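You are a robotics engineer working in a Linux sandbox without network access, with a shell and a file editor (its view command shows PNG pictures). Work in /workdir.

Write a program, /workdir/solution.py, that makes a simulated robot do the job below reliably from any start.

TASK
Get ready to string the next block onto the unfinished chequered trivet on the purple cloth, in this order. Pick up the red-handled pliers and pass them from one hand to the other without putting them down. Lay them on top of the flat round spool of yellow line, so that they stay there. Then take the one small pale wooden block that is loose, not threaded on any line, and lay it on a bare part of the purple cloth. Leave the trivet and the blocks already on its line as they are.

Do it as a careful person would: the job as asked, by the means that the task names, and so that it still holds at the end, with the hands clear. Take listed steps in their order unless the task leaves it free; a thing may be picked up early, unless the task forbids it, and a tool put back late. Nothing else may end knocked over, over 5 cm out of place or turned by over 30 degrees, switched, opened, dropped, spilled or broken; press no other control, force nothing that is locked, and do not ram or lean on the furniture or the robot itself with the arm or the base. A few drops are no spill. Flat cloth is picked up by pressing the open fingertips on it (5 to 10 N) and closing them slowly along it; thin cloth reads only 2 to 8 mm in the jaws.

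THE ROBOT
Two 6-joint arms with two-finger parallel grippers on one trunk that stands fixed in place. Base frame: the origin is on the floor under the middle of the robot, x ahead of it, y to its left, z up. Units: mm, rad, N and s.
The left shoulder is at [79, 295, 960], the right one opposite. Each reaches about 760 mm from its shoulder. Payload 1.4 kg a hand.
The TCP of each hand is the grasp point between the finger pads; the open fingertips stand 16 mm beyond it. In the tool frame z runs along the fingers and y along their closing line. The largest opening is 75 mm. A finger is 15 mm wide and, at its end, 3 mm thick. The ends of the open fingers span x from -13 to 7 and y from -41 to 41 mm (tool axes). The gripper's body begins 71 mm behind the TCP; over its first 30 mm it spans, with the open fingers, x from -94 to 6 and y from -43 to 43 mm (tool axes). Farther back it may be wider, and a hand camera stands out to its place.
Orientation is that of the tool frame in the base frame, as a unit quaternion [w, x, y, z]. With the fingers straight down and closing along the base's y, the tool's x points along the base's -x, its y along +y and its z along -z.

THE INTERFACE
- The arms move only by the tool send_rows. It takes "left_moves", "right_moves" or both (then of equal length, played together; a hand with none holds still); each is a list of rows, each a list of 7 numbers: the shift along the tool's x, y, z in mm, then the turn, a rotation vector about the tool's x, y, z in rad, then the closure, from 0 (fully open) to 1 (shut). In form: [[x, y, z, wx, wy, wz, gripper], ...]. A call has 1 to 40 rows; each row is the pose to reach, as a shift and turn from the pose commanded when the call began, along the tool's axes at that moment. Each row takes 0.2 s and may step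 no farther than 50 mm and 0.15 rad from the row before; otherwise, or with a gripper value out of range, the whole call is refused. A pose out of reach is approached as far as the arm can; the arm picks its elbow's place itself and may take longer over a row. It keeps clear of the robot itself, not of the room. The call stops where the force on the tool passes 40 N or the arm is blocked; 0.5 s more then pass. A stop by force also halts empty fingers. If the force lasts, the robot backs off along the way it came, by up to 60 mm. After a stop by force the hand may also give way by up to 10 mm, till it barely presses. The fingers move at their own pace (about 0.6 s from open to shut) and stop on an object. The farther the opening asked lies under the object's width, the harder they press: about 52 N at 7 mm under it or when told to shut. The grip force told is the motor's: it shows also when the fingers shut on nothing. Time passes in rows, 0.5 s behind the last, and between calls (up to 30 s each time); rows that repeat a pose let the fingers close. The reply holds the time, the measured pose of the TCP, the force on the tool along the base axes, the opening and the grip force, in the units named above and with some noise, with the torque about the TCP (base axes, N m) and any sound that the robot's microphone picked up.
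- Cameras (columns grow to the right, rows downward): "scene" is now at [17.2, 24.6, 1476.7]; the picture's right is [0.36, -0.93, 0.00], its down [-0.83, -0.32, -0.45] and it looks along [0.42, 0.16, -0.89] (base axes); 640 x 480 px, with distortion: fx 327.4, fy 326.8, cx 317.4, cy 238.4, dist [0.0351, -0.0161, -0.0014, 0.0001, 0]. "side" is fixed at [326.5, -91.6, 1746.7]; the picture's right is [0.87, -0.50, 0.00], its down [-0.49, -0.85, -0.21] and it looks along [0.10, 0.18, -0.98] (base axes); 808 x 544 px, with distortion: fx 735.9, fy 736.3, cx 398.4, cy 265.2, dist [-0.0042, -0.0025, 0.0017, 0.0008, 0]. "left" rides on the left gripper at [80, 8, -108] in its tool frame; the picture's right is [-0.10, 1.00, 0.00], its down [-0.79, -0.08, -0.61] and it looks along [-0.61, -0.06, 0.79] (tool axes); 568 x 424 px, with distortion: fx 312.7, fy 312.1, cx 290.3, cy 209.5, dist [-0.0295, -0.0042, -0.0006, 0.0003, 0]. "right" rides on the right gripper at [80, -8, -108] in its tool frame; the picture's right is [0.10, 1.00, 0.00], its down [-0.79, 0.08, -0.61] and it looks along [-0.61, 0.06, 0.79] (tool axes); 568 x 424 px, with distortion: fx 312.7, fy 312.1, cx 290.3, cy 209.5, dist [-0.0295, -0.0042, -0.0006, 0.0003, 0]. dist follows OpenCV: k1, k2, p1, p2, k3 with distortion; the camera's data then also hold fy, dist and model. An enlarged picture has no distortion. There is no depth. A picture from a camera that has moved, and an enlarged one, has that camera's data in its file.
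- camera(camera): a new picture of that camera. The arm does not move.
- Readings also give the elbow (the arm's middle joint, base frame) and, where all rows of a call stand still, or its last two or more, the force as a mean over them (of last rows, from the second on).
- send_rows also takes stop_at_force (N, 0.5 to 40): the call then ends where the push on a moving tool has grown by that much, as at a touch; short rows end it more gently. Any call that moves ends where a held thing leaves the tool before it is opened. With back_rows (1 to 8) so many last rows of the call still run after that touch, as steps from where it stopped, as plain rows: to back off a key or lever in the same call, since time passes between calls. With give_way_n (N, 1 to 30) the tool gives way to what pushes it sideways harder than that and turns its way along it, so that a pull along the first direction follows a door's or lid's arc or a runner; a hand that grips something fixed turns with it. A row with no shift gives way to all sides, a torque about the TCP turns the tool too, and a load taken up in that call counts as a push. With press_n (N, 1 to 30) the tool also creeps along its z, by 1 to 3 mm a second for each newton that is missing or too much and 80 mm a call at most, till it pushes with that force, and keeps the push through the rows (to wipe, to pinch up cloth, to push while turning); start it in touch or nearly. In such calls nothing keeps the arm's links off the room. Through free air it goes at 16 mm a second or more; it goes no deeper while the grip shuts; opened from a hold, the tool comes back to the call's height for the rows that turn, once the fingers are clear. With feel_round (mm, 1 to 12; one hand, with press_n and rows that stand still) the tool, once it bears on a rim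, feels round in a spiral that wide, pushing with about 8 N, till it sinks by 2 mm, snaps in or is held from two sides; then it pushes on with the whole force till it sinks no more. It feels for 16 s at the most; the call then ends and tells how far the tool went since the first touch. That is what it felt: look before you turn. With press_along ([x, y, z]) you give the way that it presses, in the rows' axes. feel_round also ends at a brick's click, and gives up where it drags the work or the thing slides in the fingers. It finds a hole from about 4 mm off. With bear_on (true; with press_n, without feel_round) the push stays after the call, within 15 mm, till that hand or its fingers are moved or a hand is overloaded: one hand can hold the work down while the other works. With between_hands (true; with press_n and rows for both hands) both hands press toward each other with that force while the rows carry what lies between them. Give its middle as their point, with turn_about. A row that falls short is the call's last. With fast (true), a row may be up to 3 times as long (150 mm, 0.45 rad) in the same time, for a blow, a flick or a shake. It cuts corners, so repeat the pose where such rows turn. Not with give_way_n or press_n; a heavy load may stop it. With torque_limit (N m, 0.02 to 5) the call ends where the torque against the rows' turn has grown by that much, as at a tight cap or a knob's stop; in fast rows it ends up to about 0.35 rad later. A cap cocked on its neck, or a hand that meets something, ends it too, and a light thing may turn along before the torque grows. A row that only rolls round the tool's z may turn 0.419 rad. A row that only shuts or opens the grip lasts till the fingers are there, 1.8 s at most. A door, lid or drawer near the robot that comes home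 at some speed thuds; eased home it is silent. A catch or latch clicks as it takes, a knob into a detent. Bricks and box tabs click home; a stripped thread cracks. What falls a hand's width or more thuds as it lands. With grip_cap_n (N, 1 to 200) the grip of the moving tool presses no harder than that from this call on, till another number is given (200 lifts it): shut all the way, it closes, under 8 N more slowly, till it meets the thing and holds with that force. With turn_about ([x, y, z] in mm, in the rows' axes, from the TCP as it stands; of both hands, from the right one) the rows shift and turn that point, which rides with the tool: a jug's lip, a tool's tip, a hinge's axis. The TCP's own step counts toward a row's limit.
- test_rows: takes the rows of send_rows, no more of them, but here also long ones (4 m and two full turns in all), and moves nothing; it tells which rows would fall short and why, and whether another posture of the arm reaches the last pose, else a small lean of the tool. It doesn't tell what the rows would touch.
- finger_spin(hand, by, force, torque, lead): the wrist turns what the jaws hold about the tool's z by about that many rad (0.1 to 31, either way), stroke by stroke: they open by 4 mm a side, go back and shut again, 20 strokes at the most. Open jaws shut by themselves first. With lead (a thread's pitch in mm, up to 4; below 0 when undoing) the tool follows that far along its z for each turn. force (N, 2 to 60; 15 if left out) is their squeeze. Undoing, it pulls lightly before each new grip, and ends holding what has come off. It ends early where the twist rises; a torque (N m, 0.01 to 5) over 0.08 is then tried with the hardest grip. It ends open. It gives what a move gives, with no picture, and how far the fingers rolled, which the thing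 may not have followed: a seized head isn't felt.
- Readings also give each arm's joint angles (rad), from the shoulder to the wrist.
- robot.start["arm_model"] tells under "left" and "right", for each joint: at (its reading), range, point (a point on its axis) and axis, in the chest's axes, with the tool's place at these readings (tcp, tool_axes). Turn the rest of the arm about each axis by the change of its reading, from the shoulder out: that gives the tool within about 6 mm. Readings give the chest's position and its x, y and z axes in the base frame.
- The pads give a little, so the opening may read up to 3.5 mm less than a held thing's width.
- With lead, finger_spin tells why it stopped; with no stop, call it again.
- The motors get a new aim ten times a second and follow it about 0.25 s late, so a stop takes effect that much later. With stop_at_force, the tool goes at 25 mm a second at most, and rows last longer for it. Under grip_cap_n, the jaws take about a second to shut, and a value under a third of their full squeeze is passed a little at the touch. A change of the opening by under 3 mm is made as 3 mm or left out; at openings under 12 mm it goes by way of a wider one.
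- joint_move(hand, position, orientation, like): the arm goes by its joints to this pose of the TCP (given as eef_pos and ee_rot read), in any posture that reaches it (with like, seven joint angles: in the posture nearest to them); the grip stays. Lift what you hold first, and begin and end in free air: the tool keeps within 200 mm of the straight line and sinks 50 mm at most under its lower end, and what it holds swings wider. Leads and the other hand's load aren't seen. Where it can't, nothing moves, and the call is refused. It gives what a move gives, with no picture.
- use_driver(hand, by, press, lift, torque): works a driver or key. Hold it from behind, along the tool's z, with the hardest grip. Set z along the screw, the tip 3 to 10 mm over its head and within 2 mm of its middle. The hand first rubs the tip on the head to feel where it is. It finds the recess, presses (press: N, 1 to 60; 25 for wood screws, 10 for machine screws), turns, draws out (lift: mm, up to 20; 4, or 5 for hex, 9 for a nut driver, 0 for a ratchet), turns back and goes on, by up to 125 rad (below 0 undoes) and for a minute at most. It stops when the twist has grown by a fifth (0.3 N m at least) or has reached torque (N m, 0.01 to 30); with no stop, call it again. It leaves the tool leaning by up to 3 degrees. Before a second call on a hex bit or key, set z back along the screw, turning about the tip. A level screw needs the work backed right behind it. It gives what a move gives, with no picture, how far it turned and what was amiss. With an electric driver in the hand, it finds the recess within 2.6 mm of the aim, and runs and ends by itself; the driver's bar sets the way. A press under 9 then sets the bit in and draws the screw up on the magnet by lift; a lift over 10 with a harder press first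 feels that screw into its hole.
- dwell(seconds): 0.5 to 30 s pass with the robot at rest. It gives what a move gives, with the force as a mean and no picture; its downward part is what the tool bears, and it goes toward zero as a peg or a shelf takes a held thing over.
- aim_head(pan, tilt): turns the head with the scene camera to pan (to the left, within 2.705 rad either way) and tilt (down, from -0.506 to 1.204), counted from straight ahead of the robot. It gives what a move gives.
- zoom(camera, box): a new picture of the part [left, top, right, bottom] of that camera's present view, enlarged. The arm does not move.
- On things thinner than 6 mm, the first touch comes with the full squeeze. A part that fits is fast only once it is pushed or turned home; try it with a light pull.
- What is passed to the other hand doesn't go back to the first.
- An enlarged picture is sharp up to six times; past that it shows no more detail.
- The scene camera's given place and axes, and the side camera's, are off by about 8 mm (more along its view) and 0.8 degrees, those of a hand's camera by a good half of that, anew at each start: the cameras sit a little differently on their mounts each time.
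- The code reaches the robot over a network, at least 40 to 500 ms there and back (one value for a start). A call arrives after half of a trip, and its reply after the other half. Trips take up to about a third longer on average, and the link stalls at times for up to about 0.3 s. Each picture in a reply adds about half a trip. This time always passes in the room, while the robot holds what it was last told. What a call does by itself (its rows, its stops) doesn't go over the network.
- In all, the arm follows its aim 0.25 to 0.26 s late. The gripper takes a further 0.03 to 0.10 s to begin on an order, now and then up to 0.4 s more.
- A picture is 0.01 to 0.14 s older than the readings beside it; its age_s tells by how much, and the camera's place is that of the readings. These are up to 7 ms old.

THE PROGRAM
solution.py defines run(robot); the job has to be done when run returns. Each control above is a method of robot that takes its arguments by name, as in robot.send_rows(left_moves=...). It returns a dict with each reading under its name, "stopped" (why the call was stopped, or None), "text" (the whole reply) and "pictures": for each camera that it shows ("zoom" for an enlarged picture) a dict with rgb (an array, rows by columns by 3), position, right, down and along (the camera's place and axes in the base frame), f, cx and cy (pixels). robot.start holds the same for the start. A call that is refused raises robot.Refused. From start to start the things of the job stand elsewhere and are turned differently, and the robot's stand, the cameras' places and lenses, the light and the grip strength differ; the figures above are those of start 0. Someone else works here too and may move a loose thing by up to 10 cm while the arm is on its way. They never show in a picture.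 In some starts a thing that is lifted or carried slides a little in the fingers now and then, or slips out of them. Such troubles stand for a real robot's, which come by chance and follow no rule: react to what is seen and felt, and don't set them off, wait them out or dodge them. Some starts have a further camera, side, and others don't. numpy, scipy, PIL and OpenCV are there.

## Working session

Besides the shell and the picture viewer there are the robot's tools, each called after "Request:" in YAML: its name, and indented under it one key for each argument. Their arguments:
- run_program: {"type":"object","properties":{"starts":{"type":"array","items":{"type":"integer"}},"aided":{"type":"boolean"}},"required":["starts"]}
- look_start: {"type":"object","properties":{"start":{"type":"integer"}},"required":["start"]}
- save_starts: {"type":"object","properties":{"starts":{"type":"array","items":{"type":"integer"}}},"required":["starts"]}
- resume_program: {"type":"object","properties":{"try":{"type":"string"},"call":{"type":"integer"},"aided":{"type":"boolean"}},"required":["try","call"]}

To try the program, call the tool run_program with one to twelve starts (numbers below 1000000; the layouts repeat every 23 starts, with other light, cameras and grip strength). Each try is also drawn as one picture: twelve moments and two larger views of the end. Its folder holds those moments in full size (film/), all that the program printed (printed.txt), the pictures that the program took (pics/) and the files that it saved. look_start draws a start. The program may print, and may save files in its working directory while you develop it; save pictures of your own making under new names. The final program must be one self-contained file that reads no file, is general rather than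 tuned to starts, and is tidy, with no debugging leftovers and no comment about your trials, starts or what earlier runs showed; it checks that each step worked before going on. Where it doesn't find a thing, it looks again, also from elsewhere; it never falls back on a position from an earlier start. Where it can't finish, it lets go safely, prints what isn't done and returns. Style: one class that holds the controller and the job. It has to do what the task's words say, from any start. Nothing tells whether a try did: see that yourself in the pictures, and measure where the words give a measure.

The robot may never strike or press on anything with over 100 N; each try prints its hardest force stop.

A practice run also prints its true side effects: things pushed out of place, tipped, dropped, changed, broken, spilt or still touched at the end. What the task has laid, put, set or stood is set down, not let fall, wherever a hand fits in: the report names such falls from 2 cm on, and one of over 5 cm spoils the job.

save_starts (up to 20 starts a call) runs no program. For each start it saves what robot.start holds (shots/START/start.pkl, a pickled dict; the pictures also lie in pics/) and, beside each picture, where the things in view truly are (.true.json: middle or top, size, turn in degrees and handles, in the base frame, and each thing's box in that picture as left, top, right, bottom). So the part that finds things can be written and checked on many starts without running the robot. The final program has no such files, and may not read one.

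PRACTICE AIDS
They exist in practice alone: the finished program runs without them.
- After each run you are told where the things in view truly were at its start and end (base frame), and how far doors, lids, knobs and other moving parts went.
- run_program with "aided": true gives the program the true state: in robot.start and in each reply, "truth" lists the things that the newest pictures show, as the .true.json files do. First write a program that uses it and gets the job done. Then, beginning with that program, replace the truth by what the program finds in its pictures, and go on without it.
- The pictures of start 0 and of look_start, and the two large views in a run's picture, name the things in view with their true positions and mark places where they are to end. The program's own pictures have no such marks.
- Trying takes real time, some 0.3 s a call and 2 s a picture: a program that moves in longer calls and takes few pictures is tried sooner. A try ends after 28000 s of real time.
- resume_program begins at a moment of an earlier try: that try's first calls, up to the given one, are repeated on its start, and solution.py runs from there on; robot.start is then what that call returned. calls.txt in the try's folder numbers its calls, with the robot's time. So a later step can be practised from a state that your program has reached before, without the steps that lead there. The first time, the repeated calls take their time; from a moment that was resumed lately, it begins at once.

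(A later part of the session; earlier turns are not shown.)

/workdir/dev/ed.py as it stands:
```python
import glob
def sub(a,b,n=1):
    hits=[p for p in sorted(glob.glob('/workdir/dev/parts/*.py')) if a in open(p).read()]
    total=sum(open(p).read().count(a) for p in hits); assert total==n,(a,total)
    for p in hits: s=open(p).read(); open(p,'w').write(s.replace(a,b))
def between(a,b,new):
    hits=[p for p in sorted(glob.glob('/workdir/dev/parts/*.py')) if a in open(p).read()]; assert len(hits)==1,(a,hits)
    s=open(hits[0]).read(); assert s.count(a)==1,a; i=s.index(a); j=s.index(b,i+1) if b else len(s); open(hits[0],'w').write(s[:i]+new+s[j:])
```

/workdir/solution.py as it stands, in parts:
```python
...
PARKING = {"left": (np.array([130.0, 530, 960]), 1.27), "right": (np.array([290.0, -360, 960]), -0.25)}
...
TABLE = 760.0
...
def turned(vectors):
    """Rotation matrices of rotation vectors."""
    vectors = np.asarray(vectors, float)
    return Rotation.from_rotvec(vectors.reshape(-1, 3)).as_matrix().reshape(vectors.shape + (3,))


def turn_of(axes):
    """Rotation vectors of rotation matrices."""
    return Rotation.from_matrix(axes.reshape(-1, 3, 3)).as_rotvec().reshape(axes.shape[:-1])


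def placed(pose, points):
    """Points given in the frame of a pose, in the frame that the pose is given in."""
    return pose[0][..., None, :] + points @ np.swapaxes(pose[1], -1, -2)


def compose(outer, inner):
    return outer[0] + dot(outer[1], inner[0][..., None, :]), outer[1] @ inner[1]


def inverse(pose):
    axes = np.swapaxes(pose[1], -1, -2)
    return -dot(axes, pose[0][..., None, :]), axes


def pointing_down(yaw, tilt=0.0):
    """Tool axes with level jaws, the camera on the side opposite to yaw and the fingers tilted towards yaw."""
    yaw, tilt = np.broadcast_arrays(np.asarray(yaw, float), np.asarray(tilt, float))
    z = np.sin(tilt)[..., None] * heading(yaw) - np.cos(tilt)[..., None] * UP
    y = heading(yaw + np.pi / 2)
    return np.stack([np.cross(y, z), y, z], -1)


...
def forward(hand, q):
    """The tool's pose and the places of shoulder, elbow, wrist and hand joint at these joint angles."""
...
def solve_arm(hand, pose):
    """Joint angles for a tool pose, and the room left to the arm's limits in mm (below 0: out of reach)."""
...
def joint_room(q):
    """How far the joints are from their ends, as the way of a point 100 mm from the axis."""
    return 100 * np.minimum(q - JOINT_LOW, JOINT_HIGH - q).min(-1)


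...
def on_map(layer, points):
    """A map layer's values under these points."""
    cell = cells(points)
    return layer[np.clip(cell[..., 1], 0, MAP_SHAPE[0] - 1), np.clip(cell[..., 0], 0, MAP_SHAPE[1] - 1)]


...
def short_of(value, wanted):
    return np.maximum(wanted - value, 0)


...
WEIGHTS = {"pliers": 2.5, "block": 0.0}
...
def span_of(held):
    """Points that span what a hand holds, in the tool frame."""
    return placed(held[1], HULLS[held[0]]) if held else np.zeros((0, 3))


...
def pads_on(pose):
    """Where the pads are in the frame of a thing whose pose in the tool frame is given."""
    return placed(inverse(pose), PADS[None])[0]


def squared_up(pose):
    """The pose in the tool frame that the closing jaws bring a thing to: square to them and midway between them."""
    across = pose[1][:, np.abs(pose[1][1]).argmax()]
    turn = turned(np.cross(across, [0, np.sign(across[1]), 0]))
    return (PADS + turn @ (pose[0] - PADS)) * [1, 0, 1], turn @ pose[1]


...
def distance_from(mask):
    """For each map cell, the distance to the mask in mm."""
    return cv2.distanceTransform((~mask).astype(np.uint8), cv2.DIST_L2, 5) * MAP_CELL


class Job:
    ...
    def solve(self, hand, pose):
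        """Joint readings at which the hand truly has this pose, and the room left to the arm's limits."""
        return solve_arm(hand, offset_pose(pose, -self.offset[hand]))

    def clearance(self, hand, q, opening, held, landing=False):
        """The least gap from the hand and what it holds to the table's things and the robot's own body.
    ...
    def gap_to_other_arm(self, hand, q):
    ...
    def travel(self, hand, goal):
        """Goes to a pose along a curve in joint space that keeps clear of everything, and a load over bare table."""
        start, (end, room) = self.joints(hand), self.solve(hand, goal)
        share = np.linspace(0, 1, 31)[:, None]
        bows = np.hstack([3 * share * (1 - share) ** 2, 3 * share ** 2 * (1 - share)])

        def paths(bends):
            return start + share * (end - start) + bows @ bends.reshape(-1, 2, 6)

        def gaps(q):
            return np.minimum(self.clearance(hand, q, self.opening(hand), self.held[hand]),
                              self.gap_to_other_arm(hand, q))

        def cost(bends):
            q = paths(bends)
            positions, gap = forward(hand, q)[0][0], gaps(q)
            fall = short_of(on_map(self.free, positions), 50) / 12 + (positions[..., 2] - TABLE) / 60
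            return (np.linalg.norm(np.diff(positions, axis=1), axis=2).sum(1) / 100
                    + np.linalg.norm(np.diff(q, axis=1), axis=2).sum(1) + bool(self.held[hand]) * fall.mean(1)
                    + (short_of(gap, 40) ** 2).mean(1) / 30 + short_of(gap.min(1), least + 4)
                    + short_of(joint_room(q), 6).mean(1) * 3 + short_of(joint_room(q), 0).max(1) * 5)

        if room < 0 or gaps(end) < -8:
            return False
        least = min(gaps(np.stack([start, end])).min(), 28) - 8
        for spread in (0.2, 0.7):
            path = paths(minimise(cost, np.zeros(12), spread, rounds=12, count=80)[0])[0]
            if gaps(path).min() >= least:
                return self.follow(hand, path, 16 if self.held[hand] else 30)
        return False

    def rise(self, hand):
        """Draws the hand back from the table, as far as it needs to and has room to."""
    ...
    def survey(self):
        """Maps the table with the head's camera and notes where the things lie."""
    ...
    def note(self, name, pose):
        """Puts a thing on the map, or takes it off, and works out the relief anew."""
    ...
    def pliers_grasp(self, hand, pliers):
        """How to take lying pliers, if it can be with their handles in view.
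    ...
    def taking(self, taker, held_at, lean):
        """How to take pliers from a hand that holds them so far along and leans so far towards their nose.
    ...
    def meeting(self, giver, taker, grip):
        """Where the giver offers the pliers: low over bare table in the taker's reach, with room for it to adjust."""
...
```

```bash
cd /workdir && python3 - <<'E'
import sys; sys.path.insert(0,'/workdir/dev')
from ed import *
sub('''        def cost(bends):
            q = paths(bends)
            positions, gap = forward(hand, q)[0][0], gaps(q)
            fall = short_of(on_map(self.free, positions), 50) / 12 + (positions[..., 2] - TABLE) / 60
            return (np.linalg.norm(np.diff(positions, axis=1), axis=2).sum(1) / 100
                    + np.linalg.norm(np.diff(q, axis=1), axis=2).sum(1) + bool(self.held[hand]) * fall.mean(1)
''','''        def harm_of_fall(poses):
            harm = short_of(on_map(self.free, poses[0]), 50) / 12 + (poses[0][..., 2] - TABLE) / 60
            overhang = short_of(on_map(off_trivet, placed(poses, span_of(held))).min(-1), 30)
            return (harm + WEIGHTS[held[0]] * overhang / 12).mean(1)

        def cost(bends):
            q = paths(bends)
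            poses, gap = forward(hand, q)[0], gaps(q)
            return (np.linalg.norm(np.diff(poses[0], axis=1), axis=2).sum(1) / 100
                    + np.linalg.norm(np.diff(q, axis=1), axis=2).sum(1) + (harm_of_fall(poses) if held else 0)
''')
sub('''        start, (end, room) = self.joints(hand), self.solve(hand, goal)
        share = np.linspace(0, 1, 31)[:, None]
''','''        start, (end, room) = self.joints(hand), self.solve(hand, goal)
        held, off_trivet = self.held[hand], distance_from(self.trivet)
        share = np.linspace(0, 1, 31)[:, None]
''')
sub('''            return np.minimum(self.clearance(hand, q, self.opening(hand), self.held[hand]),
                              self.gap_to_other_arm(hand, q))
''','''            return np.minimum(self.clearance(hand, q, self.opening(hand), held), self.gap_to_other_arm(hand, q))
''')
sub('''self.follow(hand, path, 16 if self.held[hand] else 30)''','''self.follow(hand, path, 16 if held else 30)''')
E
cat dev/build.sh; dev/build.sh; awk 'length>120' dev/parts/*.py; cmp solution.py dev/job_v040.py && echo "solution.py untouched"
cat > dev/carry.py <<'E'
"""Offline: plans the carry of the pliers from recorded surveys and measures how much of it overhangs the trivet."""
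import sys, glob, json, os, importlib
sys.path.insert(0, '/workdir/dev')
import numpy as np
from PIL import Image
J = importlib.import_module(sys.argv[1])
def load(f):
    j = json.load(open(f[:-4] + '.json')); j['rgb'] = np.array(Image.open(f).convert('RGB'))
    j['pose'] = np.array(j['position'], float), J.turned(J.turn_of(np.stack([j['right'], j['down'], j['along']], 1)))
    return j
class Robot:
    def __init__(s): s.start = {}
    def aim_head(s, **k): return s.start
class Off(J.Job):
    def __init__(s, pics):
        s.pics, s.paths = pics, []
        s.q = {h: J.solve_arm(h, (J.PARKING[h][0] * 1.0, J.pointing_down(J.PARKING[h][1], 0.1)))[0] for h in J.SIDE}
        s.op = {h: 75.0 for h in J.SIDE}
        super().__init__(Robot())
    def reading(s, h): return J.forward(h, s.q[h])[0]
    def joints(s, h): return s.q[h]
    def opening(s, h): return s.op[h]
    def picture(s, *a): return s.pics.pop(0)
    def follow(s, h, path, pace, learn=True): s.q[h] = path[-1]; s.paths.append(path); return True
tot = []
for r in sorted(glob.glob('/workdir/runs/040_start*') + glob.glob('/workdir/runs/045_start*')):
    j = Off([load(f) for f in sorted(glob.glob(r + '/pics/*_scene.png'))[1:2] + sorted(glob.glob(r + '/pics/*_zoom.png'))[:4]])
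    j.survey()
    if not j.places['pliers']: print(r[-3:], 'no pliers'); continue
    cost, pose, opening = j.pliers_grasp('left', j.places['pliers'])
    j.q['left'], j.op['left'] = j.solve('left', pose)[0], 23.0
    j.held['left'] = 'pliers', J.squared_up(J.compose(J.inverse(pose), j.places['pliers'])); j.note('pliers', None)
    j.rise('left')
    offered = j.held['left'][1]
    grip = j.taking('right', J.pads_on(offered)[0], np.arcsin(offered[1][2, 0]))[1]
    offer = j.meeting('left', 'right', grip)
    if not j.travel('left', offer): print(r[-3:], 'no path'); continue
    q = j.paths[-1]; poses = J.forward('left', q)[0]; span = J.placed(poses, J.span_of(j.held['left']))
    d = J.on_map(J.distance_from(j.trivet), span).min(-1); seg = np.linalg.norm(np.diff(poses[0], axis=0), axis=1)
    edge = J.on_map(J.distance_from(~j.table), span.mean(1)).min()
    gap = j.clearance('left', q, 23.0, j.held['left']).min()
    row = [seg.sum(), seg[d[1:] < 10].sum(), d[0], d[-1], poses[0][:, 2].max() - 760, poses[0][:, 2].mean() - 760, edge, gap, J.joint_room(q).min()]
    tot.append(row); print(r[-3:], 'len %3.0f over %3.0f ends %3.0f %3.0f top %3.0f mean %3.0f edge %3.0f gap %3.0f room %2.0f' % tuple(row), flush=True)
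print('mean', np.mean(tot, 0).round())
E
(OMP_NUM_THREADS=1 python3 dev/carry.py job_v040 > dev/carry_old.txt 2>&1 & OMP_NUM_THREADS=1 python3 dev/carry.py job > dev/carry_new.txt 2>&1; wait); paste dev/carry_old.txt dev/carry_new.txt
```

```text
#!/bin/bash
cat /workdir/dev/parts/[a-z]_*.py > /workdir/dev/job.py
solution.py untouched
189 len 721 over 259 ends 135 177 top 179 mean 137 edge  69 gap  24 room 17	189 len 719 over 257 ends 135 177 top 182 mean 140 edge  69 gap  24 room 17
190 len 544 over 280 ends  43  42 top 126 mean  88 edge 190 gap  39 room 16	190 len 595 over   0 ends  43  42 top 127 mean  93 edge 190 gap  37 room 13
191 len 512 over   0 ends 205  93 top 145 mean 100 edge  40 gap  24 room 18	191 len 537 over   0 ends 205  93 top 145 mean 111 edge  40 gap  23 room 18
192 len 327 over   0 ends 153  72 top 120 mean 108 edge 126 gap  37 room 33	192 len 342 over   0 ends 153  72 top 139 mean 120 edge 126 gap  37 room 33
193 len 580 over 225 ends  81  61 top 160 mean 121 edge 112 gap  26 room 18	193 len 605 over 168 ends  81  61 top 165 mean 132 edge 112 gap  26 room 18
194 len 597 over  21 ends 146 104 top 117 mean  90 edge 124 gap  39 room 18	194 len 619 over   0 ends 146 104 top 117 mean  93 edge 124 gap  39 room 18
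195 len 621 over 226 ends 176  54 top 153 mean 130 edge  90 gap  35 room 22	195 len 680 over   0 ends 176  54 top 182 mean 146 edge  90 gap  38 room 22
196 len 618 over 216 ends 142  40 top 137 mean 108 edge 120 gap  30 room 20	196 len 728 over   0 ends 142  40 top 148 mean 122 edge 120 gap  30 room 20
197 len 539 over 208 ends  86 102 top 190 mean 142 edge  91 gap  30 room 18	197 len 697 over   0 ends  86 102 top 170 mean 135 edge  91 gap  30 room 18
198 len 910 over   0 ends 217  95 top 176 mean 138 edge  10 gap  24 room 18	198 len 910 over   0 ends 217  95 top 176 mean 138 edge  10 gap  24 room 18
199 len 412 over 222 ends 135  36 top 125 mean  85 edge 242 gap  39 room 18	199 len 502 over 232 ends 135  36 top 131 mean 104 edge 242 gap  36 room 18
200 len 639 over 346 ends  96  94 top 149 mean  92 edge 139 gap  36 room 17	200 len 688 over   0 ends  96  94 top 149 mean 109 edge 139 gap  36 room  7
201 len 534 over 243 ends 139  74 top 120 mean  82 edge 138 gap  38 room 19	201 len 751 over   0 ends 139  74 top 120 mean  85 edge 138 gap  36 room 19
202 len 730 over 237 ends 261  51 top 113 mean  87 edge  60 gap  22 room 17	202 len 814 over   0 ends 261  51 top 120 mean  99 edge  60 gap  22 room 17
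203 len 625 over 276 ends  79  85 top 118 mean  91 edge 122 gap  39 room 18	203 len 652 over   0 ends  79  85 top 118 mean  96 edge 122 gap  39 room 18
204 len 420 over   0 ends 114  77 top 120 mean 101 edge 123 gap  39 room 17	204 len 428 over   0 ends 114  77 top 119 mean  98 edge 123 gap  38 room 17
205 len 393 over 168 ends  46  52 top 116 mean  91 edge 149 gap  38 room 17	205 len 487 over  84 ends  46  52 top 132 mean 104 edge 108 gap  38 room 17
206 len 873 over 188 ends 200 200 top 143 mean 118 edge  52 gap  22 room 17	206 len 902 over 177 ends 200 200 top 190 mean 142 edge  52 gap  24 room 17
207 len 560 over 241 ends 103  46 top 124 mean 103 edge 106 gap  27 room 19	207 len 601 over 214 ends 103  46 top 140 mean 114 edge 106 gap  27 room 19
208 len 746 over   0 ends 224  88 top 177 mean 144 edge  65 gap  24 room 18	208 len 754 over   0 ends 224  88 top 175 mean 143 edge  65 gap  24 room 18
209 len 320 over  89 ends 167  67 top 118 mean 110 edge  69 gap  38 room 17	209 len 338 over   0 ends 167  67 top 141 mean 128 edge  69 gap  38 room 17
210 len 501 over   0 ends 194  67 top 128 mean  99 edge  68 gap  39 room 19	210 len 510 over   0 ends 194  67 top 120 mean  96 edge  68 gap  35 room 19
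211 len 369 over 156 ends  55  69 top 115 mean  83 edge 122 gap  38 room 18	211 len 372 over 152 ends  55  69 top 120 mean  98 edge 122 gap  38 room 18
mean [569. 157. 139.  80. 138. 106. 106.  32.  19.]	mean [619.  56. 139.  80. 145. 115. 104.  32.  18.]
```

```bash
cd /workdir; cmp solution.py dev/job_v040.py && echo "solution.py = v040"; python3 - <<'E'
import sys; sys.path.insert(0,'/workdir/dev')
from ed import *
sub('''held, off_trivet = self.held[hand], distance_from(self.trivet)''','''held, off_trivet = self.held[hand], distance_from(self.trivet) - distance_from(~self.trivet)''')
sub('''overhang / 12).mean(1)''','''overhang / 15).mean(1)''')
E
dev/build.sh; sed -n '/def travel/,/def rise/p' dev/job.py; OMP_NUM_THREADS=1 python3 dev/carry.py job
```

```text
solution.py = v040
    def travel(self, hand, goal):
        """Goes to a pose along a curve in joint space that keeps clear of everything, and a load over bare table."""
        start, (end, room) = self.joints(hand), self.solve(hand, goal)
        held, off_trivet = self.held[hand], distance_from(self.trivet) - distance_from(~self.trivet)
        share = np.linspace(0, 1, 31)[:, None]
        bows = np.hstack([3 * share * (1 - share) ** 2, 3 * share ** 2 * (1 - share)])

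        def paths(bends):
            return start + share * (end - start) + bows @ bends.reshape(-1, 2, 6)

        def gaps(q):
            return np.minimum(self.clearance(hand, q, self.opening(hand), held), self.gap_to_other_arm(hand, q))

        def harm_of_fall(poses):
            harm = short_of(on_map(self.free, poses[0]), 50) / 12 + (poses[0][..., 2] - TABLE) / 60
            overhang = short_of(on_map(off_trivet, placed(poses, span_of(held))).min(-1), 30)
            return (harm + WEIGHTS[held[0]] * overhang / 15).mean(1)

        def cost(bends):
            q = paths(bends)
            poses, gap = forward(hand, q)[0], gaps(q)
            return (np.linalg.norm(np.diff(poses[0], axis=1), axis=2).sum(1) / 100
                    + np.linalg.norm(np.diff(q, axis=1), axis=2).sum(1) + (harm_of_fall(poses) if held else 0)
                    + (short_of(gap, 40) ** 2).mean(1) / 30 + short_of(gap.min(1), least + 4)
                    + short_of(joint_room(q), 6).mean(1) * 3 + short_of(joint_room(q), 0).max(1) * 5)

        if room < 0 or gaps(end) < -8:
            return False
        least = min(gaps(np.stack([start, end])).min(), 28) - 8
        for spread in (0.2, 0.7):
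            path = paths(minimise(cost, np.zeros(12), spread, rounds=12, count=80)[0])[0]
            if gaps(path).min() >= least:
                return self.follow(hand, path, 16 if held else 30)
        return False

    def rise(self, hand):
189 len 671 over 125 ends 135 177 top 154 mean 126 edge  69 gap  24 room 17
190 len 599 over   0 ends  43  42 top 126 mean  93 edge 190 gap  39 room 14
191 len 541 over   0 ends 205  93 top 145 mean 106 edge  40 gap  23 room 18
192 len 333 over   0 ends 153  72 top 136 mean 115 edge 126 gap  37 room 33
193 len 697 over   0 ends  81  61 top 166 mean 129 edge 112 gap  26 room 18
194 len 616 over   0 ends 146 104 top 117 mean  94 edge 124 gap  39 room 18
195 len 673 over   0 ends 176  54 top 179 mean 143 edge  90 gap  38 room 21
196 len 717 over   0 ends 142  40 top 142 mean 120 edge 120 gap  30 room 20
197 len 737 over   0 ends  86 102 top 164 mean 135 edge  91 gap  30 room 18
198 len 910 over   0 ends 217  95 top 176 mean 138 edge  10 gap  24 room 18
199 len 593 over   0 ends 135  36 top 141 mean 118 edge 242 gap  38 room 18
200 len 690 over   0 ends  96  94 top 149 mean 106 edge 139 gap  36 room  9
201 len 741 over   0 ends 139  74 top 120 mean  83 edge 138 gap  38 room 19
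202 len 812 over   0 ends 261  51 top 125 mean 104 edge  60 gap  23 room 17
203 len 650 over   0 ends  79  85 top 118 mean  96 edge 122 gap  39 room 18
204 len 428 over   0 ends 114  77 top 119 mean  98 edge 123 gap  39 room 17
205 len 698 over   0 ends  46  52 top 116 mean  92 edge 149 gap  38 room  6
206 len 922 over 141 ends 200 200 top 190 mean 143 edge  52 gap  24 room 17
207 len 744 over   0 ends 103  46 top 143 mean 118 edge 106 gap  27 room 19
208 len 759 over   0 ends 224  88 top 178 mean 145 edge  65 gap  24 room 18
209 len 337 over   0 ends 167  67 top 140 mean 129 edge  69 gap  38 room 17
210 len 518 over   0 ends 194  67 top 120 mean  91 edge  68 gap  36 room 19
211 len 675 over   0 ends  55  69 top 127 mean 106 edge 122 gap  37 room 18
mean [655.  12. 139.  80. 143. 114. 106.  32.  18.]
```

```bash
cd /workdir && awk 'length>120' dev/job.py && cp dev/job.py dev/job_v050.py && cp dev/job.py solution.py && python3 -c "import solution" && diff dev/job_v040.py solution.py | grep -c '^[<>]'; rm -rf __pycache__
```

```text
18
```

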